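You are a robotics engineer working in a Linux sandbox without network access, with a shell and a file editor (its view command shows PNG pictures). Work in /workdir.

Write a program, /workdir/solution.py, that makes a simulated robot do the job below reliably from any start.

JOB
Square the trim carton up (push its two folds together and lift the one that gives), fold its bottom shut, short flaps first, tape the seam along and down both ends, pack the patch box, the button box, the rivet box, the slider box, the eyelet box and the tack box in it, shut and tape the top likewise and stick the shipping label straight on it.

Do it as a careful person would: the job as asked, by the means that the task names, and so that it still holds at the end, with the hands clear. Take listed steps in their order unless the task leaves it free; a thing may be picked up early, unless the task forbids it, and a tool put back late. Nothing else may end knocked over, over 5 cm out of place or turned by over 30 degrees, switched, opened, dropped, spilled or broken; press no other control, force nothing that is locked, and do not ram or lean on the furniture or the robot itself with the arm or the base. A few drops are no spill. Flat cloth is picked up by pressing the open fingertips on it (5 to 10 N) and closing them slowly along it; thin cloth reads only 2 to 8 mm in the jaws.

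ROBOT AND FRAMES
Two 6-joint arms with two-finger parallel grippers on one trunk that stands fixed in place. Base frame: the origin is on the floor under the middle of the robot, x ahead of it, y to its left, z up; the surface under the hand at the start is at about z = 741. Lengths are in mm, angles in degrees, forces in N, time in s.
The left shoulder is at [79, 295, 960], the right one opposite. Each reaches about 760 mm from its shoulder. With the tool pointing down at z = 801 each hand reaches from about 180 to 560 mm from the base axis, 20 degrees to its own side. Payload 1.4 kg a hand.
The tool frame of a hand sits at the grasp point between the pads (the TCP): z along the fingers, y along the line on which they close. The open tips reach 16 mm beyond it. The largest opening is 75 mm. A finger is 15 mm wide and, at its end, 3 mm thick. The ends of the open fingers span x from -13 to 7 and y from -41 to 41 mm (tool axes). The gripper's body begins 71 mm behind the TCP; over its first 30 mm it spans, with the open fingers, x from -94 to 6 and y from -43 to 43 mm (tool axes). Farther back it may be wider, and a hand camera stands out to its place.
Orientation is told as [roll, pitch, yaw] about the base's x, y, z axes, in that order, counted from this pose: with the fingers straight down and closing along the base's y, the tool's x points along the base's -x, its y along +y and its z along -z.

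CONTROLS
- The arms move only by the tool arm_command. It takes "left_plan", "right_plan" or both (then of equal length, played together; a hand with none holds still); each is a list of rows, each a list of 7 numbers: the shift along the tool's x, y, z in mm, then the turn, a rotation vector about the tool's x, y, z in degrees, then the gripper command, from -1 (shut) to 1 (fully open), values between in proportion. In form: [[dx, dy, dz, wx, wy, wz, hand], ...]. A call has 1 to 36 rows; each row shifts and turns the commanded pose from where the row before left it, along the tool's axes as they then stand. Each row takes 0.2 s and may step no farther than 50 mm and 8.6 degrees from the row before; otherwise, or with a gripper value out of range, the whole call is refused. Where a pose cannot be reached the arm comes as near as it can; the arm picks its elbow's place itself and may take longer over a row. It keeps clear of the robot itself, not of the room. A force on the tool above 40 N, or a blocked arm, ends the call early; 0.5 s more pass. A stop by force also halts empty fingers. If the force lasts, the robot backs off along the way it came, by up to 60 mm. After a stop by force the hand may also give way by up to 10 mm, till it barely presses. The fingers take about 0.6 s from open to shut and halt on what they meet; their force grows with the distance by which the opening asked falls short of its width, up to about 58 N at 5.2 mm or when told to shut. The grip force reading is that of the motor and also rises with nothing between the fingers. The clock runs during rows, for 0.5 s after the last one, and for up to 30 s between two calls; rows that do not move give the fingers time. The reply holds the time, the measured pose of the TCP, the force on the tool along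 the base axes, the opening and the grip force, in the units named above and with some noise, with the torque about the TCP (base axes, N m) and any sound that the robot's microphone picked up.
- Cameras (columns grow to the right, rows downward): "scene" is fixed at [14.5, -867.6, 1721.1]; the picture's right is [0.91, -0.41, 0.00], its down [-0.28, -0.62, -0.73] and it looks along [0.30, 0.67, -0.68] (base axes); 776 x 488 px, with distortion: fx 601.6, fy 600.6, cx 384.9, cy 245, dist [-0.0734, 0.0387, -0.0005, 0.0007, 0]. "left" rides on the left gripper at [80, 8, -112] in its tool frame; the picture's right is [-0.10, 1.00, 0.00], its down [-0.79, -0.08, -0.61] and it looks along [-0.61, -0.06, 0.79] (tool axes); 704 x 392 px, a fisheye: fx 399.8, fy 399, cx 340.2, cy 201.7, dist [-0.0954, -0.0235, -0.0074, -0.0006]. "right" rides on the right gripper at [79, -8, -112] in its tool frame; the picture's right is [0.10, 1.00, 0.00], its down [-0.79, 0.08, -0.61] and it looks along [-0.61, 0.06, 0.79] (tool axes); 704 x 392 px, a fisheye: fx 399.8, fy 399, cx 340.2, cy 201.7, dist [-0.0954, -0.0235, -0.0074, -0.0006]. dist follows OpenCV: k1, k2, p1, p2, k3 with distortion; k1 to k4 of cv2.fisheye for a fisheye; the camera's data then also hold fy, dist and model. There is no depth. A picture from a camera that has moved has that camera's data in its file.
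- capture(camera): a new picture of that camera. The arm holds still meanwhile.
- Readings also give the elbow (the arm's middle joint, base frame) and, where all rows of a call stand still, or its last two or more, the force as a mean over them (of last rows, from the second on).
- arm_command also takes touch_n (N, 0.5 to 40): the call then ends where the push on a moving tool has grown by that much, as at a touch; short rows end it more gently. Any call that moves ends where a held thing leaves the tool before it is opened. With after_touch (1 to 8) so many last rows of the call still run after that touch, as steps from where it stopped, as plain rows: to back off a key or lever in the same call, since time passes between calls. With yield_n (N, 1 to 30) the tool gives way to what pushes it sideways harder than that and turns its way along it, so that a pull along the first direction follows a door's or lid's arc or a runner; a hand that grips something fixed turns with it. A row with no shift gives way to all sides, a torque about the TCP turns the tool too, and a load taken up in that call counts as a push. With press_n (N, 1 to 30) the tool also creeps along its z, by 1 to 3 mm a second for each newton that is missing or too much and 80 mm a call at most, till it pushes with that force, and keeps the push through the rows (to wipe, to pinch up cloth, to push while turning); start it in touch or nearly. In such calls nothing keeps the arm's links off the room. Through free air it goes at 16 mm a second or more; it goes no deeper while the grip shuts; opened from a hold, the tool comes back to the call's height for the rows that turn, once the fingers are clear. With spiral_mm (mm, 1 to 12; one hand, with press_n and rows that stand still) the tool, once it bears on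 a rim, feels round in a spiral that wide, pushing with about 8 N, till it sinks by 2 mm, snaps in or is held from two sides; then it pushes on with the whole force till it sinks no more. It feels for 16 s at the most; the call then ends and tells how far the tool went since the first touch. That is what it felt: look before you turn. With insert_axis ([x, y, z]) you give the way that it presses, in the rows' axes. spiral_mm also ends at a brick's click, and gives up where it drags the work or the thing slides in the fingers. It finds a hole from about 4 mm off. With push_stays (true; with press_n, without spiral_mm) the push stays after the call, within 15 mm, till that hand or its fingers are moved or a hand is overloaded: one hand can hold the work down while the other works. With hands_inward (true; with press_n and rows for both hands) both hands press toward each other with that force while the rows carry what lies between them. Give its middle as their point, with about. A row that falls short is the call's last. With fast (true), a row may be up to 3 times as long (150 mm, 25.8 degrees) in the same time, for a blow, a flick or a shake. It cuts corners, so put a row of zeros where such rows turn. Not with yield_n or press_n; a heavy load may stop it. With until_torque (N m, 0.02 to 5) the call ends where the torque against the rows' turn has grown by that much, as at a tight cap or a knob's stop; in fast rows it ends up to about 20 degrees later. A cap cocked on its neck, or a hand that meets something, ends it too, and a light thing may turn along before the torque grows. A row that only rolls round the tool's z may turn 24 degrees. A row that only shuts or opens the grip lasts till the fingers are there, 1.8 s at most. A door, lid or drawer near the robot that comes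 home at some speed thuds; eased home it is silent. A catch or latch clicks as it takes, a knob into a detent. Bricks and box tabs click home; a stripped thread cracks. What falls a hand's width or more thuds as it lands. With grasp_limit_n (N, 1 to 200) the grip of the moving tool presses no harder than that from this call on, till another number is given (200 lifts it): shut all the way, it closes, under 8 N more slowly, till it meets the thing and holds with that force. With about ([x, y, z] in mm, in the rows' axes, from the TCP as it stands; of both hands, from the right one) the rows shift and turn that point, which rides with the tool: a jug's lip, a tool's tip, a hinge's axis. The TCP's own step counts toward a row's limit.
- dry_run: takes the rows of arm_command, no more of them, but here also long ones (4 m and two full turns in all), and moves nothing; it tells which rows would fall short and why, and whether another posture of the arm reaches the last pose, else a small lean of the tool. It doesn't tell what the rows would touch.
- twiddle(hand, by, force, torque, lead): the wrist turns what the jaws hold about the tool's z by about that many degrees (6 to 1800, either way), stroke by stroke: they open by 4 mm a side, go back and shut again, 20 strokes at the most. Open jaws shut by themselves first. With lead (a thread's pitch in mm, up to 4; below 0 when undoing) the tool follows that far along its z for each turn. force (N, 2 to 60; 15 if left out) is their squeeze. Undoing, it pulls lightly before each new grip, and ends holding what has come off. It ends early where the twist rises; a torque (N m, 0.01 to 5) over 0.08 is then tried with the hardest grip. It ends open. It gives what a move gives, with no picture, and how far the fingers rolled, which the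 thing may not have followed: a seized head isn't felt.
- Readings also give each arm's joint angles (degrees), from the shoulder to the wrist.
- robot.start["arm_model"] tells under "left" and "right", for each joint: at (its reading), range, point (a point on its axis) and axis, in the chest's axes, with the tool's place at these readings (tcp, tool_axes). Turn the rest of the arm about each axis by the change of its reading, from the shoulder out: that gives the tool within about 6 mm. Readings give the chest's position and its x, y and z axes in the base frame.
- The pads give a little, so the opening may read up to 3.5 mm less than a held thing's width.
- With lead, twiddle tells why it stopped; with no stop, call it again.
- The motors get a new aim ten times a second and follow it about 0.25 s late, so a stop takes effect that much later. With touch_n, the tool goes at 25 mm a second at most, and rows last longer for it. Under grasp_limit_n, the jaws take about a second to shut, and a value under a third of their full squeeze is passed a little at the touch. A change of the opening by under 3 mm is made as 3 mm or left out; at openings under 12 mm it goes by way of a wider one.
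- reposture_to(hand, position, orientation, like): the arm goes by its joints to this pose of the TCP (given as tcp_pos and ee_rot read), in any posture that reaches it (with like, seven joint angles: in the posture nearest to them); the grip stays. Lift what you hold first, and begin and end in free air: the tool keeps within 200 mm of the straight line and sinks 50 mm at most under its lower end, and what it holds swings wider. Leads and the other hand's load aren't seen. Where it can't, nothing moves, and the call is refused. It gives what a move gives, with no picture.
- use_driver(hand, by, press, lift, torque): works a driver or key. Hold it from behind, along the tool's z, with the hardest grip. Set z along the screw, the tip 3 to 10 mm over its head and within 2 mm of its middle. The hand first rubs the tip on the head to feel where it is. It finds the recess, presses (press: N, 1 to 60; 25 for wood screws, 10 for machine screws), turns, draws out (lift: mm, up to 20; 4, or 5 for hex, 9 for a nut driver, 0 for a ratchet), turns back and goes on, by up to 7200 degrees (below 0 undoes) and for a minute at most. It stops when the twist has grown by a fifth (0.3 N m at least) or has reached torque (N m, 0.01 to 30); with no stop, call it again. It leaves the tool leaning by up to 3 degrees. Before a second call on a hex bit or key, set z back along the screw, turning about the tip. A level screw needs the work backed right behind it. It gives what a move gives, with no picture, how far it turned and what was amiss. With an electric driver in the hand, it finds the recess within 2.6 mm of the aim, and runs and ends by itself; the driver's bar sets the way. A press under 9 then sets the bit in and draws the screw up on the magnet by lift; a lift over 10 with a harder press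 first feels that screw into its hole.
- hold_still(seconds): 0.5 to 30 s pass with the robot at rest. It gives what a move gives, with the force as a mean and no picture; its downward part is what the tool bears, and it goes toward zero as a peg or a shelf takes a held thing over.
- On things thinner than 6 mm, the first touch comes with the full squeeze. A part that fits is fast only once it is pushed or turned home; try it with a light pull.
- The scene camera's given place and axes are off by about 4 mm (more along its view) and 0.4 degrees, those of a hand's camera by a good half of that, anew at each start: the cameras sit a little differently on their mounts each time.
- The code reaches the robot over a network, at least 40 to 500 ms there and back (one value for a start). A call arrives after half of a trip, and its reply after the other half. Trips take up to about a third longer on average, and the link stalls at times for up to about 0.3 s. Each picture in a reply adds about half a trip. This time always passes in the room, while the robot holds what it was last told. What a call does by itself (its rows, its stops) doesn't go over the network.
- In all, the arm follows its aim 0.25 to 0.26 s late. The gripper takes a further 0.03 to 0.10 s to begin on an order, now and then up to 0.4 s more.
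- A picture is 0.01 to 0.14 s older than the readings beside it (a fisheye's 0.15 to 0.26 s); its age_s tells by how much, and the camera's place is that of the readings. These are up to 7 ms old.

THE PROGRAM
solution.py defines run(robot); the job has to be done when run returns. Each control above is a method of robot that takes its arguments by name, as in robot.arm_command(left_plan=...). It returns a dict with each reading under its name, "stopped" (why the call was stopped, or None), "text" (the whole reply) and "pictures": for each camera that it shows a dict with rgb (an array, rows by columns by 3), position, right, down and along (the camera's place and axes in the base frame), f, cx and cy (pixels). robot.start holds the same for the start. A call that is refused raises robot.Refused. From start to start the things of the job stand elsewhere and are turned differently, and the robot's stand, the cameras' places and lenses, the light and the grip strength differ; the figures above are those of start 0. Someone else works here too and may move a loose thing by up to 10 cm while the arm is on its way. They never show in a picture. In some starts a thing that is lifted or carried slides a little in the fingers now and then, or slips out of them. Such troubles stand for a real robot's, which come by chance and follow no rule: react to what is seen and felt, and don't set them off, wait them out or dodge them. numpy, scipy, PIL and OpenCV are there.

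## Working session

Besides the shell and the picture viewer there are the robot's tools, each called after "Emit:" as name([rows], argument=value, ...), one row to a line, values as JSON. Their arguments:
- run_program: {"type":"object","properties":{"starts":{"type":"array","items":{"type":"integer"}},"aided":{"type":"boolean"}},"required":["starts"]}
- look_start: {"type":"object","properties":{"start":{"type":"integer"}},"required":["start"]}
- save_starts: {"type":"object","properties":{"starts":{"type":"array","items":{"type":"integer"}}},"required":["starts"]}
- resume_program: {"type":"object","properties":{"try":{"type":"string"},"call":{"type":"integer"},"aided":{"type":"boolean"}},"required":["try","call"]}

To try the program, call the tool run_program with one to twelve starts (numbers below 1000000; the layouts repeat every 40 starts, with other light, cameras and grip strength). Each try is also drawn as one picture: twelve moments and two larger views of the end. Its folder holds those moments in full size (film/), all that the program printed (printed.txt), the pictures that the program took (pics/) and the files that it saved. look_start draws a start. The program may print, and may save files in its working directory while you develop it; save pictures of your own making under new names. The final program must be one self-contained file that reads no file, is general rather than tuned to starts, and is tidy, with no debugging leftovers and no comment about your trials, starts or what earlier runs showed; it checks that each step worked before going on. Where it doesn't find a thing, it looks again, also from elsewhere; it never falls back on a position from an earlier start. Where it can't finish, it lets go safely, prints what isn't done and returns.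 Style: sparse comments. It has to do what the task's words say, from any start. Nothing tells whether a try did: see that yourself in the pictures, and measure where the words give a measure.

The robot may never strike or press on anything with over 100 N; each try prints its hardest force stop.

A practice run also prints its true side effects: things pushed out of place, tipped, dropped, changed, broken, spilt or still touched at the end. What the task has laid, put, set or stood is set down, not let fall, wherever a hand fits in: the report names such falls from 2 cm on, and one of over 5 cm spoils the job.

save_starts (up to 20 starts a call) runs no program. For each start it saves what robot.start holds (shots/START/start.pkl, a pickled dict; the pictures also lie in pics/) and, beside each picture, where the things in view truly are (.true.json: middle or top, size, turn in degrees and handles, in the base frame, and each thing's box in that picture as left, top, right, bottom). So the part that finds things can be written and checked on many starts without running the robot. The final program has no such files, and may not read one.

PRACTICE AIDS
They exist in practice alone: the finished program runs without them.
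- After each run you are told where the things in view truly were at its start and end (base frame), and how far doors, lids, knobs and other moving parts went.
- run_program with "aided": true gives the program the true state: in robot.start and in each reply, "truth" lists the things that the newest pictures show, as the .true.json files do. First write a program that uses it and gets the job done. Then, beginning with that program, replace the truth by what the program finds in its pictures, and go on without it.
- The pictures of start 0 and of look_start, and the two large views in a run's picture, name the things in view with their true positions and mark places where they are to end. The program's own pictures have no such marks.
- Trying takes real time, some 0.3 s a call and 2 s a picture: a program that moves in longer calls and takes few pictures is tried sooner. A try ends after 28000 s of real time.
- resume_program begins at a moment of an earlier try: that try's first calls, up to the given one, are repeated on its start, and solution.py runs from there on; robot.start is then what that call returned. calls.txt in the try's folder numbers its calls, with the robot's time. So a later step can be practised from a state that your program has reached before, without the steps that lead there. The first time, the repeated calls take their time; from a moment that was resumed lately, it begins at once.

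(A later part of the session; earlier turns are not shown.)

```bash
cd /workdir && ls && wc -l src/*.py devlib.py mk.py h1.py t1.py t2.py dev2.py && cat src/a_math.py src/b_arms.py
```

```text
base.py
bot0.py
c1.py
c2.py
c3.py
c4.py
c5.py
c6.py
c7.py
c8.py
c9.py
crop.py
dev.py
dev2.py
devlib.py
geo.py
h1.py
k10.py
k11.py
k9.py
last.sh
mk.py
mont.py
old
pics
runs
shots
solution.py
src
start0
t1.py
t2.py
tmp
  181 src/a_math.py
  226 src/b_arms.py
   72 src/c_calib.py
   95 devlib.py
   69 mk.py
   14 h1.py
   29 t1.py
   28 t2.py
   24 dev2.py
  738 total
import math
import numpy as np
import cv2
from scipy.optimize import least_squares
from scipy.spatial.distance import cdist
from scipy.spatial.transform import Rotation as Rot

R_DOWN = np.diag([-1.0, 1.0, -1.0])
EX, EY, EZ = np.eye(3)
SIDES = ("left", "right")
OTHER = {"left": "right", "right": "left"}
SIGN = {"left": 1, "right": -1}
TABLE = 741.0
OPEN, SHUT = 1.0, -1.0


class Failed(Exception):
    pass


def cos(deg):
    return math.cos(math.radians(deg))


def sin(deg):
    return math.sin(math.radians(deg))


def norm(v):
    return float(np.linalg.norm(v))


def V(*a):
    return np.array(a, float)


def unit(v):
    v = np.asarray(v, float)
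    return v / np.linalg.norm(v)


def turn(axis, deg):
    return Rot.from_rotvec(unit(axis) * math.radians(deg)).as_matrix()


def rz(deg):
    return turn(EZ, deg)


def rpy(r, p, y):
    return Rot.from_euler("xyz", [r, p, y], degrees=True).as_matrix() @ R_DOWN


def to_rpy(R):
    return Rot.from_matrix(R @ R_DOWN.T).as_euler("xyz", degrees=True)


def rotvec(R):
    return np.degrees(Rot.from_matrix(R).as_rotvec())


def from_rotvec(w):
    return Rot.from_rotvec(np.radians(w)).as_matrix()


def axes(z, x):
    """Tool orientation with fingers along z and the camera side toward x."""
    z = unit(z)
    x = unit(np.asarray(x, float) - z * np.dot(x, z))
    return np.column_stack([x, np.cross(z, x), z])


def wrap(a, period=360.0):
    return (a + period / 2) % period - period / 2


class Kin:
    """Forward and inverse kinematics of one arm, base frame."""
    J = [0, 1, 3, 4, 5, 6]

    def __init__(self, model, chest):
        self.at = np.array(model["at"])[self.J]
        self.lim = np.array(model["range"])[self.J]
        self.pt = np.array(model["point"])[self.J] + chest
        self.ax = np.array([unit(model["axis"][j]) for j in self.J])
        self.tcp = np.array(model["tcp"]) + chest
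        self.R0 = Rot.from_matrix(np.array(model["tool_axes"]).T).as_matrix()
        self.K = [np.array([[0, -a[2], a[1]], [a[2], 0, -a[0]], [-a[1], a[0], 0]]) for a in self.ax]
        self.base = np.zeros(3)

    def chain(self, q):
        R, t = np.eye(3), self.base
        pts, axs = [], []
        for i in range(6):
            pts.append(R @ self.pt[i] + t)
            axs.append(R @ self.ax[i])
            a = math.radians(q[i] - self.at[i])
            Ri = np.eye(3) + math.sin(a) * self.K[i] + (1 - math.cos(a)) * self.K[i] @ self.K[i]
            t = t + R @ (self.pt[i] - Ri @ self.pt[i])
            R = R @ Ri
        return R @ self.tcp + t, R @ self.R0, np.array(pts), np.array(axs)

    def jac(self, q):
        p, R, pts, axs = self.chain(q)
        return p, R, np.vstack([np.cross(axs, p - pts).T, axs.T])

    def ik(self, p, R, q, n=40):
        q = np.array(q, float)
        W = V(1, 1, 1, 200, 200, 200)
        for _ in range(n):
            pc, Rc, J = self.jac(q)
            e = np.r_[p - pc, Rot.from_matrix(R @ Rc.T).as_rotvec()] * W
            if np.abs(e).max() < 0.05:
                break
            J = J * W[:, None]
            dq = np.degrees(np.linalg.solve(J.T @ J + 50 * np.eye(6), J.T @ e))
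            q = np.clip(q + dq * min(1, 25 / np.abs(dq).max()), self.lim[:, 0], self.lim[:, 1])
        return q, float(np.linalg.norm(e))

    def sag(self, q):
        """How far the links and gears give under their own weight, in degrees a joint."""
        p, R, pts, axs = self.chain(q)
        masses = ((1.3, (pts[1] + pts[2]) / 2), (1.0, (pts[2] + pts[3]) / 2), (0.45, (pts[3] + pts[4]) / 2), (0.35, pts[5]),
                  (0.7, p + R @ V(-35, 0, -90)))
        torque = np.zeros(6)
        for j, (mass, at) in enumerate(masses, 2):
            arm = at - pts[:j]
            torque[:j] += (axs[:j, 1] * arm[:, 0] - axs[:j, 0] * arm[:, 1]) * mass * 0.00981
        return V(0, 0.07, 0, 0.34, 0.55, 0) * torque + V(0, -0.08, 0.13, 0.13, 0.1, 0) * np.tanh(torque / 0.05)

    def margin(self, q):
        return float(np.minimum(q - self.lim[:, 0], self.lim[:, 1] - q).min())


class Cam:
    """One picture with its camera model; R's columns are right, down, along."""

    def __init__(self, pic):
        self.rgb = np.asarray(pic["rgb"])
        self.p = np.array(pic["position"], float)
        self.R = Rot.from_matrix(np.column_stack([pic["right"], pic["down"], pic["along"]])).as_matrix()
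        self.f = V(pic["f"], pic.get("fy", pic["f"]))
        self.c = V(pic["cx"], pic["cy"])
        self.k = np.array(pic["dist"], float)
        self.fish = pic["model"] == "fisheye"
        self.h, self.w = self.rgb.shape[:2]

    def local(self, X):
        k = self.k
        if self.fish:
            r = np.hypot(X[..., 0], X[..., 1]) + 1e-9
            t = np.arctan2(r, X[..., 2])
            t2 = np.minimum(t, 1.25) ** 2
            d = t * (1 + t2 * (k[0] + t2 * (k[1] + t2 * (k[2] + t2 * k[3]))))
            return X[..., :2] * (d / r)[..., None] * self.f + self.c
        z = np.maximum(X[..., 2], 1.0)
        x, y = X[..., 0] / z, X[..., 1] / z
        r2 = np.minimum(x * x + y * y, 1.5)
        s = 1 + r2 * (k[0] + r2 * (k[1] + r2 * k[4]))
        u = x * s + 2 * k[2] * x * y + k[3] * (r2 + 2 * x * x)
        v = y * s + k[2] * (r2 + 2 * y * y) + 2 * k[3] * x * y
        return np.stack([u, v], -1) * self.f + self.c

    def project(self, P):
        return self.local((np.asarray(P, float) - self.p) @ self.R)

    def rays(self, uv):
        uv = np.asarray(uv, float)
        K = np.array([[self.f[0], 0, self.c[0]], [0, self.f[1], self.c[1]], [0, 0, 1]])
        fn = cv2.fisheye.undistortPoints if self.fish else cv2.undistortPoints
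        xy = fn(uv.reshape(-1, 1, 2), K, self.k).reshape(uv.shape)
        d = np.concatenate([xy, np.ones(xy.shape[:-1] + (1,))], -1) @ self.R.T
        return d / np.linalg.norm(d, axis=-1, keepdims=True)

    def hit(self, uv, z):
        d = self.rays(uv)
        return self.p + d * ((z - self.p[2]) / d[..., 2])[..., None]

    def sample(self, P, img=None):
        uv = self.project(P).astype(np.float32)
        return cv2.remap(self.rgb if img is None else img, uv[..., 0], uv[..., 1], cv2.INTER_LINEAR)


# ---------------------------------------------------------------- arms

STIFFNESS = V(80, 80, 80, 10, 10, 10) * 1000
FRICTION = V(0.6, 1.0, 1.0, 0.25, 0.15, 0.15) * 1000
REST = V(-20, 10, 85, 60, 90, 0)


def block(centre, half, R=np.eye(3)):
    return np.asarray(centre, float), R, np.asarray(half, float)


def hand_spheres(width):
    """Rows of x, y, z and radius that cover the hand, in its tool frame."""
    S = []
    for z in (13, -3, -20, -37, -54):
        thick = 2 + (16 - z) * 0.1
        for x in np.linspace(4, -10 - (16 - z) * 0.93, 2 + (16 - z) // 22):
            S += [(x, s * (width / 2 + thick), z, thick) for s in (1, -1)]
    S += [(x, y, -86, 16) for x in np.linspace(-80, -8, 4) for y in (-29, 0, 29)]
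    S += [(-44, 0, z, 42) for z in (-130, -165, -200, -235)]
    S += [(25, 0, -110, 12), (50, 0, -115, 12), (87, 0, -121, 34)]
    return np.array(S, float)


class Arms:
    """Keeps the commanded poses and moves the arms; a pose is (position, rotation[, grip])."""

    def __init__(self, robot):
        self.robot = robot
        self.last = robot.start
        chest = np.array(robot.start["chest position"])
        self.kin = {s: Kin(robot.start["arm_model"][s], chest) for s in SIDES}
        self.cmd = {s: self.pose(s) for s in SIDES}
        self.grip = {s: min(OPEN, self.width(s) / 37.5 - 1) for s in SIDES}
        self.load = {s: np.zeros((0, 4)) for s in SIDES}
        self.room = {"fixed": [block((700, 0, TABLE - 100), (560, 1500, 100)), block((25, 0, 690), (135, 400, 100)),
                               block((860, 0, 860), (140, 900, 160))]}

    def pose(self, s):
        return np.array(self.last[s + "_tcp_pos"], float), rpy(*self.last[s + "_ee_rot"])

    def width(self, s):
        return self.last[s + "_grip_width"]

    def q(self, s):
        return np.array(self.last[s + "_joint angles"])[Kin.J]

    def aim(self, s):
        return self.kin[s].ik(*self.cmd[s], self.q(s))[0]

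    def solve(self, s, p, R):
        """Elbow-up joint angles for a pose, or None."""
        wrist = p + R @ V(-44, 0, -170)
        bearing = -SIGN[s] * math.degrees(math.atan2(wrist[1] - 300 * SIGN[s], wrist[0] - 60))
        seeds = [self.q(s)] + [V(bearing, 25, 100, j5, j6, j7) for j5, j6, j7 in
                               ((50, 90, 0), (40, 30, 80), (40, 30, -80), (-30, 90, 0), (30, 150, 70), (30, 150, -70))]
        for seed in seeds:
            q, miss = self.kin[s].ik(p, R, seed)
            if miss < 0.5 and -45 < q[1] < 100 and q[2] > 15:
                return q
        return None

    def lever(self, s, q, point):
        _, R, J = self.kin[s].jac(q)
        return J[:3] + np.cross(J[3:].T, R @ point).T

    def force(self, s, point):
        """The force that the hand exerts at a point of the tool, from how far the joints lag."""
        q = self.kin[s].ik(*self.pose(s), self.q(s))[0]
        torque = STIFFNESS * np.radians(self.aim(s) - q)
        return np.linalg.lstsq(self.lever(s, q, point).T / FRICTION[:, None], torque / FRICTION, rcond=None)[0]

    def bend(self, s, pose, force, point):
        """The command that brings the soft arm to a pose while it exerts a force there."""
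        q = self.solve(s, pose[0], pose[1])
        if q is None:
            raise Failed("a pose is out of reach")
        kin = self.kin[s]
        q = np.clip(q + np.degrees(self.lever(s, q, point).T @ force / STIFFNESS), kin.lim[:, 0] + 1, kin.lim[:, 1] - 1)
        return (*kin.chain(q)[:2], *pose[2:])

    def play(self, paths, **options):
        """Sends one row for each pose; returns why it was stopped, if it was."""
        for s, path in paths.items():
            q = self.q(s)
            for p, R, _ in path:
                q, miss = self.kin[s].ik(p, R, q)
                if miss > 1.5:
                    raise Failed("a pose is out of reach")
        for first in range(0, max(map(len, paths.values())), 36):
            plans = {}
            for s, path in paths.items():
                rows = plans[s + "_plan"] = []
                for p, R, grip in path[first:first + 36]:
                    p0, R0 = self.cmd[s]
                    rows.append(np.r_[R0.T @ (p - p0), rotvec(R0.T @ R), np.clip(grip, SHUT, OPEN)].tolist())
                    self.cmd[s], self.grip[s] = (p, R), grip
            self.last = self.robot.arm_command(**plans, **options)
            if self.last["stopped"]:
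                self.cmd.update({s: self.pose(s) for s in paths})
                return self.last["stopped"]
        return None

    def go(self, step=30, rows=1, **options):
        """Straight lines through the poses given under left and right, in step with each other."""
        ways = {s: options.pop(s) for s in SIDES if s in options}
        ways = {s: w if isinstance(w, list) else [w] for s, w in ways.items()}
        at = {s: (*self.cmd[s], self.grip[s]) for s in ways}
        paths = {s: [] for s in ways}
        for k in range(max(map(len, ways.values()))):
            to = {s: (*w[min(k, len(w) - 1)], at[s][2])[:3] for s, w in ways.items()}
            spin = {s: rotvec(at[s][1].T @ to[s][1]) for s in ways}
            n = max([rows] + [math.ceil(max(norm(to[s][0] - at[s][0]) / step, norm(spin[s]) / min(8, step / 2))) for s in ways])
            for s in ways:
                paths[s] += [(at[s][0] + (to[s][0] - at[s][0]) * i / n, at[s][1] @ from_rotvec(spin[s] * i / n), to[s][2])
                             for i in range(1, n + 1)]
            at = to
        return self.play(paths, **options)

    def jaws(self, s, grip, **options):
        self.go(rows=3, **{s: (*self.cmd[s], grip)}, **options)
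        return self.width(s)

    def shift(self, s, by, **options):
        return self.go(**{s: (self.cmd[s][0] + by, self.cmd[s][1])}, **options)

    def spheres(self, s, q):
        p, R, joints, _ = self.kin[s].chain(q)
        hand = np.vstack([hand_spheres(37.5 * (self.grip[s] + 1)), self.load[s]])
        links = np.vstack([np.linspace(joints[3], joints[2], 7), np.linspace(joints[2], joints[1], 5)[1:],
                           [joints[0] + EZ * z for z in (-10, -70)]])
        return np.vstack([hand[:, :3] @ R.T + p, links]), np.r_[hand[:, 3], np.full(len(links), 38)]

    def clearance(self, qs, moving):
        boxes = [b for group in self.room.values() for b in group]
        centre, turned, half = (np.array(a) for a in zip(*boxes))
        body = {s: self.spheres(s, q) for s, q in qs.items()}
        (P, r), (Q, t) = body["left"], body["right"]
        least = (cdist(P, Q) - r[:, None] - t).min() - 10
        for s in moving:
            P, r = body[s]
            outside = np.abs(np.einsum("bpi,bij->bpj", P[:-2] - centre[:, None], turned)) - half[:, None]
            least = min(least, (np.linalg.norm(np.maximum(outside, 0), axis=2) - r[:-2]).min(),
                        (cdist(P[:-13], P[-6:]) - r[:-13, None] - r[-6:]).min())
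        return least

    def route(self, goals, margin, tries):
        """A smooth curve in joint space that keeps clear of the room and the other arm."""
        now = {s: self.aim(s) for s in SIDES}
        ends = [self.clearance(now, goals), self.clearance({**now, **goals}, goals)]
        if ends[1] < 0:
            return None
        rng = np.random.default_rng(0)
        for attempt in range(tries):
            spread = V(22, 14, 22, 35, 35, 30) * min(1.5, attempt / 30)
            knots = {s: np.array([now[s], *np.clip([now[s] + (q - now[s]) * f + rng.normal(size=6) * spread for f in (1 / 3, 2 / 3)],
                                                  self.kin[s].lim[:, 0] + 4, self.kin[s].lim[:, 1] - 4), q]) for s, q in goals.items()}

            def curve(t, knots=knots):
                return {s: V((1 - t) ** 3, 3 * t * (1 - t) ** 2, 3 * t * t * (1 - t), t ** 3) @ k for s, k in knots.items()}

            if all(self.clearance({**now, **curve(t)}, goals) >= min(margin, ends[0] - 3 + 100 * t, ends[1] - 3 + 100 * (1 - t))
                   for t in (np.arange(1, 37) * 17 % 37) / 37):
                return curve
        return None

    def travel(self, speed=1.0, margin=28, **targets):
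        """Moves through free air to poses or joint angles, with the grip as it is."""
        goals = {s: t if isinstance(t, np.ndarray) else self.solve(s, t[0], t[1]) for s, t in targets.items()}
        if any(q is None for q in goals.values()):
            raise Failed("a pose is out of reach")
        curve = self.route(goals, margin, 150 if len(goals) > 1 else 500)
        if curve is None and len(goals) > 1:
            for s, q in goals.items():
                self.travel(speed, margin, **{s: q})
            return
        curve = curve or self.route(goals, margin / 2, 500)
        if curve is None:
            raise Failed("no free way for the arm")
        fine = np.linspace(0, 1, 41)
        poses = [[self.kin[s].chain(q)[:2] for s, q in curve(t).items()] for t in fine]
        length = np.cumsum([0] + [1e-6 + max(max(norm(b[0] - a[0]) / 44, norm(rotvec(a[1].T @ b[1])) / 7.5) for a, b in zip(*pair))
                                  for pair in zip(poses, poses[1:])])
        pace = np.ones(math.ceil(length[-1] / speed) + 1)
        pace[[0, -1]] = 0.5
        times = np.interp(np.cumsum(pace) / pace.sum() * length[-1], length, fine)
        if self.play({s: [(*self.kin[s].chain(curve(t)[s])[:2], self.grip[s]) for t in times] for s in goals}):
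            raise Failed("an arm was stopped on its way")

    def picture(self, camera):
        reply = self.robot.capture(camera=camera)
        self.last = {**self.last, **reply}
        return Cam(reply["pictures"][camera])


# ---------------------------------------------------------------- the carton's shape

LONG, SHORT, FLAP = 121.5, 86.5, 84.0
HINGE = (50.5, 47.0, 50.5, 47.0)


class Carton:
    """R's columns run along the seam, across it and toward the end being worked on.

    Walls 0 to 3 face -R[:, 1], R[:, 0], R[:, 1] and -R[:, 0]; flaps 0 to 3 are theirs at that end, 4 to 7 at the other.
    """

    def __init__(self, centre, R, shear=90.0, flaps=(0,) * 8):
        self.centre, self.R, self.shear, self.flaps = np.array(centre, float), R, shear, np.array(flaps, float)

    def panels(self):
        """Centre, axes and half sizes of the four walls and eight flaps."""
        along, across, end = self.R.T
        slant = along * cos(self.shear) + across * sin(self.shear)
        walls, flaps = [], [None] * 8
        for i, (out, run, half) in enumerate(((-SHORT * slant, along, LONG), (LONG * along, slant, SHORT),
                                              (SHORT * slant, -along, LONG), (-LONG * along, -slant, SHORT))):
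            inward = np.cross(end, run)
            walls.append(block(self.centre + out, (half, HINGE[i], 1.75), np.column_stack([run, end, inward])))
            for k, way in ((i, end), (i + 4, -end)):
                up = way * cos(self.flaps[k]) + inward * sin(self.flaps[k])
                flaps[k] = block(self.centre + out + way * HINGE[i] + up * FLAP / 2, (half - 3, FLAP / 2, 1.75),
                                 np.column_stack([run, up, np.cross(run, up)]))
        return walls + flaps
```

```bash
cd /workdir && cat src/c_calib.py devlib.py mk.py h1.py t1.py t2.py dev2.py last.sh
```

```text
# ---------------------------------------------------------------- self-calibration

# For each arm: joint zeros, shift of its base, shift and turn of its camera; and how far each may be off.
SPREAD = V(0.4, 0.5, 0.5, 4, 2.5, 4, 2, 2, 2, 2.4, 2.4, 2.4, 0.25, 0.25, 0.25)


def soften(r):
    """Residuals whose squares grow only slowly for outliers."""
    return np.sign(r) * np.sqrt(np.log1p(r * r))


def finger_mask(cam):
    """True where a hand camera sees past its own fingers, open or shut."""
    mask = np.hypot(*(np.mgrid[:cam.h, :cam.w][::-1] - cam.c[:, None, None])) < 0.86 * cam.f[0]
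    mask = mask.astype(np.uint8)
    outline = [(90, 392), (90, 300), (225, 135), (275, 135), (275, 310), (415, 310), (415, 125), (470, 125), (615, 295), (615, 392)]
    return cv2.fillPoly(mask, [np.array(outline)], 0)


def keypoints(cam):
    grey = cv2.cvtColor(cam.rgb, cv2.COLOR_RGB2GRAY)
    points, words = cv2.SIFT_create(contrastThreshold=0.025).detectAndCompute(grey, finger_mask(cam))
    if len(points) < 2:
        return np.zeros((2, 3)), np.zeros((2, 128))
    return cam.rays([k.pt for k in points]) @ cam.R, np.sqrt(words / words.sum(1, keepdims=True))


def ray_misses(places, turns, pairs):
    """By how many pixels the two rays of each matched point miss each other."""
    i, j = pairs[:, 0].astype(int), pairs[:, 1].astype(int)
    a, b = np.einsum("nij,nj->ni", turns[i], pairs[:, 2:5]), np.einsum("nij,nj->ni", turns[j], pairs[:, 5:8])
    base = places[j] - places[i]
    return 400 * (np.cross(a, b) * base).sum(1) / np.sqrt((np.cross(a, base) ** 2 + np.cross(b, base) ** 2).sum(1) + 1e-9)


def fit_errors(kin, views):
    """The arms' hidden errors, from views (side, joint angles, camera mount, picture) of the same still scene."""
    found = [keypoints(view[3]) for view in views]
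    pairs = []
    for i, (rays_i, words_i) in enumerate(found):
        for j, (rays_j, words_j) in enumerate(found[:i]):
            apart = np.sqrt(np.maximum(2 - 2 * words_i @ words_j.T, 0))
            best, two = apart.argmin(1), np.partition(apart, 1, axis=1)
            good = np.flatnonzero((two[:, 0] < 0.72 * two[:, 1]) & (apart.argmin(0)[best] == np.arange(len(best))))
            if len(good) >= 6:
                pairs += [(i, j, *rays_i[k], *rays_j[best[k]]) for k in good[::1 + len(good) // 60]]
    if len(pairs) < 300:
        raise Failed("the hand cameras show too little to calibrate the arms")
    pairs = np.array(pairs)
    home = {s: kin[s].ik(V(400, 300 * SIGN[s], 800), R_DOWN, V(0, 40, 110, 30, 90, 0))[0] for s in SIDES}

    def errors(x):
        out = {s: e * SPREAD for s, e in zip(SIDES, x.reshape(2, -1))}
        for s, e in out.items():
            e[6:9] += kin[s].chain(home[s])[0] - kin[s].chain(home[s] + e[:6] + kin[s].sag(home[s]))[0]
        return out

    def misses(x):
        error = errors(x)
        places, turns = [], []
        for s, q, (offset, tilt), _ in views:
            p, R = kin[s].chain(q + error[s][:6])[:2]
            places.append(p + error[s][6:9] + R @ (offset + error[s][9:12]))
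            turns.append(R @ from_rotvec(error[s][12:]) @ tilt)
        return ray_misses(np.array(places), np.array(turns), pairs)

    x = np.zeros(2 * len(SPREAD))
    for scale in (16, 5, 2, 0.8):
        x = least_squares(lambda x, scale=scale: np.r_[soften(misses(x) / scale) * 0.4, x], x, max_nfev=10).x
    return errors(x), float(np.median(np.abs(misses(x))))


# ======== dev only
import json, pickle, base64, traceback
np.set_printoptions(suppress=True, linewidth=200, precision=1)
_LOG = open("log.txt", "w")
_print = print
def print(*a):
    _print(*a, file=_LOG, flush=True)
def I(v):
    return ",".join("%d" % round(x) for x in np.ravel(v))
class Rec:
    def __init__(self, r):
        self._r, self.n, self.a = r, RESUME["n"] if RESUME else 0, None
        self.start, self.Refused = r.start, r.Refused
        self.mock = hasattr(type(r), "mock")
        self.f = open("state.txt", "w"); self.mem = {}
        self.truth = {t["name"]: t for t in r.start.get("truth", [])}; self.cur = dict(self.truth)
        if RESUME:
            self.start.update({k: v for k, v in RESUME["last"].items() if k not in r.start})
            self.mem = pickle.loads(base64.b64decode(RESUME["mem"])) if isinstance(RESUME["mem"], str) else {}
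        self.start.setdefault("arm_model", MODEL); self.start.setdefault("chest position", [0, 0, 960])
    def __getattr__(self, name):
        def call(**kw):
            out = getattr(self._r, name)(**kw)
            self.n += 1; a = self.a
            if name == "capture" and "truth" in out:
                self.cur = {t["name"]: t for t in out["truth"]}; self.truth.update(self.cur)
            if out.get("stopped"): print("  STOP #%d" % self.n, out["stopped"][:150])
            if out.get("sound"): print("  SOUND #%d" % self.n, out["sound"])
            cmd = None if out.get("stopped") else {s: [a.cmd[s][0].tolist(), a.cmd[s][1].tolist()] for s in SIDES}
            last = {k: v for k, v in {**a.last, **out}.items() if k.startswith(SIDES) or k == "time_s"}
            self.f.write(json.dumps({"n": self.n, "cmd": cmd, "grip": a.grip, "last": last, "mem": base64.b64encode(pickle.dumps(self.mem)).decode(), "truth": list(self.cur.values()) if name == "capture" else None}) + "\n"); self.f.flush()
            return out
        return call
def attach(r, a):
    r.a = a
    if r.mock: r._r.a = a; r._r.rec = r
    if RESUME:
        if RESUME["cmd"]: a.cmd = {s: (np.array(v[0]), np.array(v[1])) for s, v in RESUME["cmd"].items()}
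        a.grip = RESUME["grip"]
    return a
def mkarms(robot):
    r = Rec(robot); return attach(r, Arms(r))
def true_carton(T, like):
    """The true carton, labelled as near as possible to the carton 'like'."""
    names = ("front", "left", "back", "right")
    g = [v["now"] if "back" not in k else 180 - v["now"] for k, v in T.items() if k.endswith("wall") and k.startswith("trim")]
    g = g[0] if g else 90
    d = V(-cos(g), sin(g), 0) * 86.5
    L = {"front": -d, "back": d, "left": V(-121.5, 0, 0), "right": V(121.5, 0, 0)}
    d = V(cos(g), sin(g), 0) * 86.5; L["front"], L["back"] = -d, d
    A, B, W = [], [], []
    for n, t in T.items():
        k = n.split()
        if n == "trim carton": A.append(L["front"]); B.append(t["centre"])
        elif n.startswith("trim carton") and k[-1] == "wall": A.append(L[k[2]]); B.append(t["centre"])
        elif n.startswith("trim carton") and k[-1] == "flap":
            A.append(L[k[2]] + EZ * (50.5 if k[2] in ("front", "back") else 47) * (1 if k[3] == "top" else -1)); B.append(t["pivot"])
    if len(A) < 3: return None
    A, B = np.array(A, float), np.array(B, float)
    best = None
    for sx in (1, -1):
        A2 = A * V(sx, 1, 1)
        r, e = Rot.align_vectors(B - B.mean(0), A2 - A2.mean(0))
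        if best is None or e < best[0] - 1 or (sx == HAND and e < best[0] + 1): best = (e, r.as_matrix(), A2, sx)
    e, R, A2, sx = best
    c = B.mean(0) - R @ A2.mean(0)
    S = max((np.diag(s) for s in ((1, 1, 1), (-1, -1, 1), (1, -1, -1), (-1, 1, -1))), key=lambda S: np.trace(like.R.T @ R @ S))
    g = g if sx == 1 else 180 - g
    out = Carton(c, R @ S, g if S[2, 2] > 0 else 180 - g, like.flaps)
    for i, o in enumerate((-EY, EX, EY, -EX)):
        o = S @ o
        nm = "front" if o[1] < -.5 else "back" if o[1] > .5 else "right" if o[0] * sx > 0 else "left"
        for k, top in ((i, S[2, 2] > 0), (i + 4, S[2, 2] < 0)):
            t = T.get("trim carton %s %s flap" % (nm, "top" if top else "bottom"))
            if t: out.flaps[k] = t["now"]
    out.err = e
    return out
HAND = 1
def show(C):
    return "C %s yaw %.0f e3 %s shear %.0f flaps %s | %s" % (I(C.centre), math.degrees(math.atan2(-C.R[0, 0], C.R[1, 0])), I(C.R[:, 2] * 100), C.shear, I(C.flaps[:4]), I(C.flaps[4:]))
def see(a, C, cam="scene", quiet=False):
    a.picture(cam); r = a.robot
    if not r.mock:
        C = true_carton(r.cur, C) or C
        if not quiet: print("      #%d" % r.n, show(C), "e%.0f" % getattr(C, "err", -1))
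    a.room["carton"] = C.panels()
    return C
def expect(a, C):
    a.room["carton"] = C.panels(); return C
def rep(a, s, pt=V(0, 0, 16)):
    p, R = a.pose(s)
    return "%s %s rpy %s lag %s F %s w %.1f" % (s[0], I(p), I(to_rpy(R)), I(a.cmd[s][0] - p), I(a.force(s, pt)), a.width(s))
MODEL = {'left': {'at': [14.68, 11.43, 0.0, 97.04, 71.39, 90.0, 14.83], 'range': [[-148.0, 173.0], [-88.0, 118.0], [0.0, 0.0], [2.0, 175.0], [-88.0, 88.0], [2.0, 178.0], [-118.0, 118.0]], 'point': [[60.0, 300.0, -40.9], [79.3, 294.9, 0.0], [79.3, 294.9, 0.0], [130.0, 281.6, 258.8], [373.1, 217.9, 238.0], [411.5, 207.9, 164.1], [373.4, 217.9, 128.7]], 'axis': [[0.0, 0.0, -1.0], [0.2535, 0.9673, 0.0], [0.0, 0.0, 0.0], [0.2535, 0.9673, 0.0], [0.2535, 0.9673, 0.0], [0.9673, -0.2535, 0.0024], [-0.0023, 0.0007, 1.0]], 'slides': [False, False, False, False, False, False, False], 'tcp': [329.7, 217.7, -2.4], 'tool_axes': [[-1.0, -0.0025, -0.0023], [-0.0025, 1.0, -0.0007], [0.0023, -0.0007, -1.0]]}, 'right': {'at': [44.82, 18.21, 0.0, 88.3, 73.09, 90.15, 44.75], 'range': [[-148.0, 173.0], [-88.0, 118.0], [0.0, 0.0], [2.0, 175.0], [-88.0, 88.0], [2.0, 178.0], [-118.0, 118.0]], 'point': [[60.0, -300.0, -40.9], [74.2, -285.9, 0.0], [74.2, -285.9, 0.0], [132.7, -227.7, 250.8], [311.4, -50.2, 238.7], [339.8, -22.0, 165.0], [312.0, -49.7, 129.4]], 'axis': [[0.0, 0.0, 1.0], [-0.7049, 0.7093, 0.0], [0.0, 0.0, 0.0], [-0.7049, 0.7093, 0.0], [-0.7049, 0.7093, 0.0], [-0.7093, -0.7049, -0.0071], [0.0069, 0.0031, -1.0]], 'slides': [False, False, False, False, False, False, False], 'tcp': [268.9, -49.3, -1.9], 'tool_axes': [[-1.0, -0.0012, -0.0069], [-0.0012, 1.0, 0.0031], [0.0069, 0.0031, -1.0]]}}
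"""mk.py test.py [try call]: builds solution.py and runs it on the mock."""
import sys, json, os, glob, traceback, time
R = None
if len(sys.argv) > 2:
    d = glob.glob("/workdir/runs/%03d_*" % int(sys.argv[2]))[0]
    R = [x for x in map(json.loads, open(d + "/state.txt")) if x["n"] == int(sys.argv[3])][0]
    R.pop("truth", None)
src = "".join(open(f).read() for f in sorted(glob.glob("/workdir/src/*.py"))) + "\nRESUME = %r\n" % R + open("devlib.py").read() + open(sys.argv[1]).read()
open("solution.py", "w").write(src)
os.chdir("tmp")
M = {}
exec(compile(src, "/workdir/solution.py", "exec"), M)
import numpy as np, pickle
class Mock:
    mock = True
    class Refused(Exception): pass
    def __init__(s):
        d = pickle.load(open("/workdir/shots/%s/start.pkl" % os.environ.get("S", "7"), "rb"))
        s.start = d; s.t = 0
        s.kin = {h: M["Kin"](d["arm_model"][h], np.array(d["chest position"])) for h in M["SIDES"]}
        if R: d.update(R["last"])
        s.P = {h: (np.array(d[h + "_tcp_pos"], float), M["rpy"](*d[h + "_ee_rot"])) for h in M["SIDES"]}
        if R and R["cmd"]: s.P = {h: tuple(map(np.array, v)) for h, v in R["cmd"].items()}
        s.q = {h: s.kin[h].ik(*s.P[h], np.array(d[h + "_joint angles"])[M["Kin"].J])[0] for h in M["SIDES"]}
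        s.w = {h: d[h + "_grip_width"] for h in M["SIDES"]}
        d.update(s.reply())
    def reply(s):
        d = {"stopped": None, "time_s": s.t, "text": ""}
        for h in M["SIDES"]:
            d.update({h + "_tcp_pos": s.P[h][0].tolist(), h + "_ee_rot": M["to_rpy"](s.P[h][1]).tolist(), h + "_force": [0,0,0], h + "_torque": [0,0,0], h + "_grip_width": s.w[h], h + "_joint angles": np.insert(s.q[h], 2, 0).tolist()})
        return d
    def arm_command(s, left_plan=None, right_plan=None, **kw):
        plans = {h: r for h, r in (("left", left_plan), ("right", right_plan)) if r}
        low = {}; a = s.a
        def note(k, v, lim):
            if v < lim: low[k] = min(low.get(k, 99), round(v))
        for i in range(len(left_plan or right_plan)):
            for h, rows in plans.items():
                r = rows[i]
                assert np.linalg.norm(r[:3]) <= 50 and np.linalg.norm(r[3:6]) <= 8.6, r
                p, Rm = s.P[h]
                s.P[h] = p + Rm @ r[:3], Rm @ M["from_rotvec"](r[3:6]); s.w[h] = round(37.5 * (r[6] + 1))
                s.q[h] = s.kin[h].ik(*s.P[h], s.q[h])[0]
                note(h[0] + ":joint", s.kin[h].margin(s.q[h]), 5)
            B = {h: a.spheres(h, s.q[h]) for h in M["SIDES"]}
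            def lab(h, k):
                n = len(B[h][0]); nl = len(a.load[h]); nf = n - 13 - nl - 19
                return "finger" if k < nf else "body" if k < nf + 12 else "wrist" if k < nf + 16 else "cam" if k < nf + 19 else "load" if k < n - 13 else "arm"
            for h in plans:
                P, r = B[h]
                for g, boxes in a.room.items():
                    for j, (c, Rb, half) in enumerate(boxes):
                        d = np.linalg.norm(np.maximum(np.abs((P[:-2] - c) @ Rb) - half, 0), axis=1) - r[:-2]
                        for k in np.where(d < 8)[0]:
                            if lab(h, k) != "finger" or g != "carton": note("%s:%s-%s%d" % (h[0], lab(h, k), g, j), d[k], 8)
                note(h[0] + ":self", (M["cdist"](P[:-13], P[-6:]) - r[:-13, None] - r[-6:]).min(), 15)
            d = M["cdist"](B["left"][0], B["right"][0]) - B["left"][1][:, None] - B["right"][1]
            i, j = np.unravel_index(d.argmin(), d.shape); note(lab("left", i) + "/" + lab("right", j), d.min(), 20)
        if low: M["print"]("!", "#%d" % (s.rec.n + 1), " ".join("%s=%d" % kv for kv in low.items()))
        s.t += 0.2 * len(left_plan or right_plan) + 0.8
        return s.reply()
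    def hold_still(s, seconds): return s.reply()
    def capture(s, camera): return {"pictures": s.start["pictures"]}
t0 = time.time()
try:
    m = Mock(); M["run"](m); print("mock ok, %.0f s (cpu %.0f)" % (m.t, time.time() - t0))
except Exception:
    print("after call", m.rec.n, "".join(traceback.format_exc().splitlines(True)[-13:]))
print("".join(l for l in open("log.txt") if l.startswith("!") or os.environ.get("V")))
def stand(x, y, yaw, z=877, flaps=(0,)*8):
    m = rz(yaw) @ EY
    return Carton((x, y, z), np.column_stack([m, np.cross(EZ, m), EZ]), 90, flaps)
def R_out(w, beta, tilt, roll):
    l = 135 - beta
    R = axes(-EZ*cos(l) - w*sin(l), -w*cos(l) + EZ*sin(l))
    return turn(w*cos(beta) + EZ*sin(beta), roll) @ turn(-w*sin(beta) + EZ*cos(beta), tilt) @ R
def palm(a, side, H, w, th, beta, s, psi, T, up=0, tilt=10, roll=-13):
    sg = SIGN[side]
    R = R_out(w, beta, sg*tilt, sg*roll)
    r = 84 + min(s, 0); pt = V(-13,0,16) + max(s, 0)*V(-.68,0,-.73)
    F = T / (r * sin(th + psi)) * (-w*sin(psi) - EZ*cos(psi)) if T else V(0,0,0)
    P = H - w*r*sin(th) + EZ*(r*cos(th) + up)
    return a.bend(side, (P - R@pt, R, -1), F, pt), pt
def stand(x, y, yaw, z=877, flaps=(0,)*8):
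    m = rz(yaw) @ EY
    return Carton((x, y, z), np.column_stack([m, np.cross(EZ, m), EZ]), 90, flaps)
def R_out(w, beta, tilt, roll):
    l = 135 - beta
    R = axes(-EZ*cos(l) - w*sin(l), -w*cos(l) + EZ*sin(l))
    return turn(w*cos(beta) + EZ*sin(beta), roll) @ turn(-w*sin(beta) + EZ*cos(beta), tilt) @ R
def palm(a, side, H, w, th, beta, s, psi, T, up=0, tilt=10, roll=-13):
    sg = SIGN[side]
    R = R_out(w, beta, sg*tilt, sg*roll)
    r = 84 + min(s, 0); pt = V(-13,0,16) + max(s, 0)*V(-.68,0,-.73)
    F = T / (r * sin(th + psi)) * (-w*sin(psi) - EZ*cos(psi)) if T else V(0,0,0)
    P = H - w*r*sin(th) + EZ*(r*cos(th) + up)
    return a.bend(side, (P - R@pt, R, -1), F, pt), pt
def run(robot):
    a = mkarms(robot)
    C = see(a, stand(403,-15,71,flaps=(0,59,0,54,0,0,0,0)))
    m, n = C.R[:,0], -C.R[:,1]
    def P(s,*x):
        w = n*SIGN[s]
        return palm(a,s,C.centre+EZ*50.5+w*86.5+m*(45 if s=="left" else -30),w,*x,tilt=20 if s=="left" else 10,roll=-8 if s=="left" else -38)
    a.jaws("left", -1)
    a.travel(**{s:P(s,0,66,35,0,0,35)[0] for s in SIDES})
    for x in [(0,62,35,25,100,0),(12,63,35,25,350,0),(25,66,35,22,500,0),(40,72,35,18,600,0),(55,78,35,10,700,0),(70,85,35,4,700,0),(90,95,35,0,700,0)]:
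        tg = {s:P(s,*x) for s in SIDES}
        a.go(step=8,**{s:tg[s][0] for s in SIDES})
        print(x[0], [I(a.force(s,tg[s][1])) for s in SIDES])
        C.flaps[[0,2]] = x[0]+8; see(a, C)
    see(a,C,"left"); see(a,C,"right")
def run(robot):
    a = mkarms(robot); r = a.robot
    T = dict(r.truth)
    if r.mock:
        T = {t["name"]: t for c in ("scene","left","right") for t in json.load(open("/workdir/shots/7/pics/000_%s.true.json" % c))["things"]}
    P = np.array([t["centre"] for n, t in T.items() if n.endswith(" box") or n == "shipping label"])
    a.room["stuff"] = [block((500, 0, 760), (350, 700, 75))]
    rng = np.random.default_rng(int(P.sum()))
    out = open("cal.txt", "w")
    for s in SIDES:
        o = OTHER[s]
        a.travel(**{o: V(-45, 0, 80, 60, 90, 0)})
        cam0 = Cam(r.start["pictures"][s]); p0, R0 = np.array(r.start[s + "_tcp_pos"]), rpy(*r.start[s + "_ee_rot"])
        tp, tR = R0.T @ (cam0.p - p0), R0.T @ cam0.R
        k = 0
        while k < 26:
            q = rng.uniform((-25, 5, 70, -50, 15, -110), (65, 60, 140, 84, 130, 110))
            p, R = a.kin[s].chain(q)[:2]
            if not (860 < p[2] < 1120 and 230 < p[0] < 640 and abs(p[1]) < 400 and R[2, 2] < 0.1): continue
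            cam0.p, cam0.R = p + R @ tp, R @ tR
            uv = cam0.project(P); ok = (uv[:,0] > 60) & (uv[:,0] < 644) & (uv[:,1] > 30) & (uv[:,1] < 280) & ((P - cam0.p) @ cam0.R[:,2] > 50)
            if ok.sum() < 4 or a.clearance({s: q, o: a.aim(o)}, [s]) < 30: continue
            try: a.travel(**{s: q})
            except Failed: continue
            a.go(rows=2, **{s: a.cmd[s]})
            c = a.picture(s); k += 1
            out.write(json.dumps({"side": s, "q": a.q(s).tolist(), "aim": a.aim(s).tolist(), "p": a.pose(s)[0].tolist(), "R": a.pose(s)[1].tolist(), "cp": c.p.tolist(), "cR": c.R.tolist(), "f": c.f.tolist(), "c": c.c.tolist(), "k": c.k.tolist(), "truth": list(r.cur.values()), "n": r.n, "model": r.start["arm_model"][s]}) + "\n"); out.flush()
    a.travel(left=REST, right=REST)
import json,pickle,glob,sys
exec("".join(open(f).read() for f in sorted(glob.glob("/workdir/src/*.py"))))
np.set_printoptions(suppress=True,precision=1,linewidth=200)
def load(f):
    f=f[:-4] if f.endswith('.png') else f
    d=json.load(open(f+'.json')); d['rgb']=cv2.imread(f+'.png')[:,:,::-1].copy(); return Cam(d)
def start(s): return pickle.load(open(f'/workdir/shots/{s}/start.pkl','rb'))
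def truth(s):
    T={}
    for c in ['scene','left','right']:
        for t in json.load(open(f'/workdir/shots/{s}/pics/000_{c}.true.json'))['things']: T[t['name']]=t
    return T
def save(f,ims,cols=None):
    if not isinstance(ims,list): ims=[ims]
    cols=cols or len(ims)
    ims=[np.dstack([i]*3) if i.ndim==2 else i for i in ims]
    h=max(i.shape[0] for i in ims); w=max(i.shape[1] for i in ims)
    ims=[np.pad(i,((0,h-i.shape[0]+2),(0,w-i.shape[1]+2),(0,0))) for i in ims]
    while len(ims)%cols: ims.append(ims[0]*0)
    cv2.imwrite(f,np.vstack([np.hstack(ims[k:k+cols]) for k in range(0,len(ims),cols)])[:,:,::-1])
class _R: pass
def arms(s=7):
    r=_R(); r.start=start(s); return Arms(r)
def I(v): return ",".join("%d" % round(x) for x in np.ravel(v))
#!/bin/bash
d=$(ls -d /workdir/runs/* | tail -1); echo $d; cat $d/log.txt; cp $d/film.png /workdir/tmp/film.png
```

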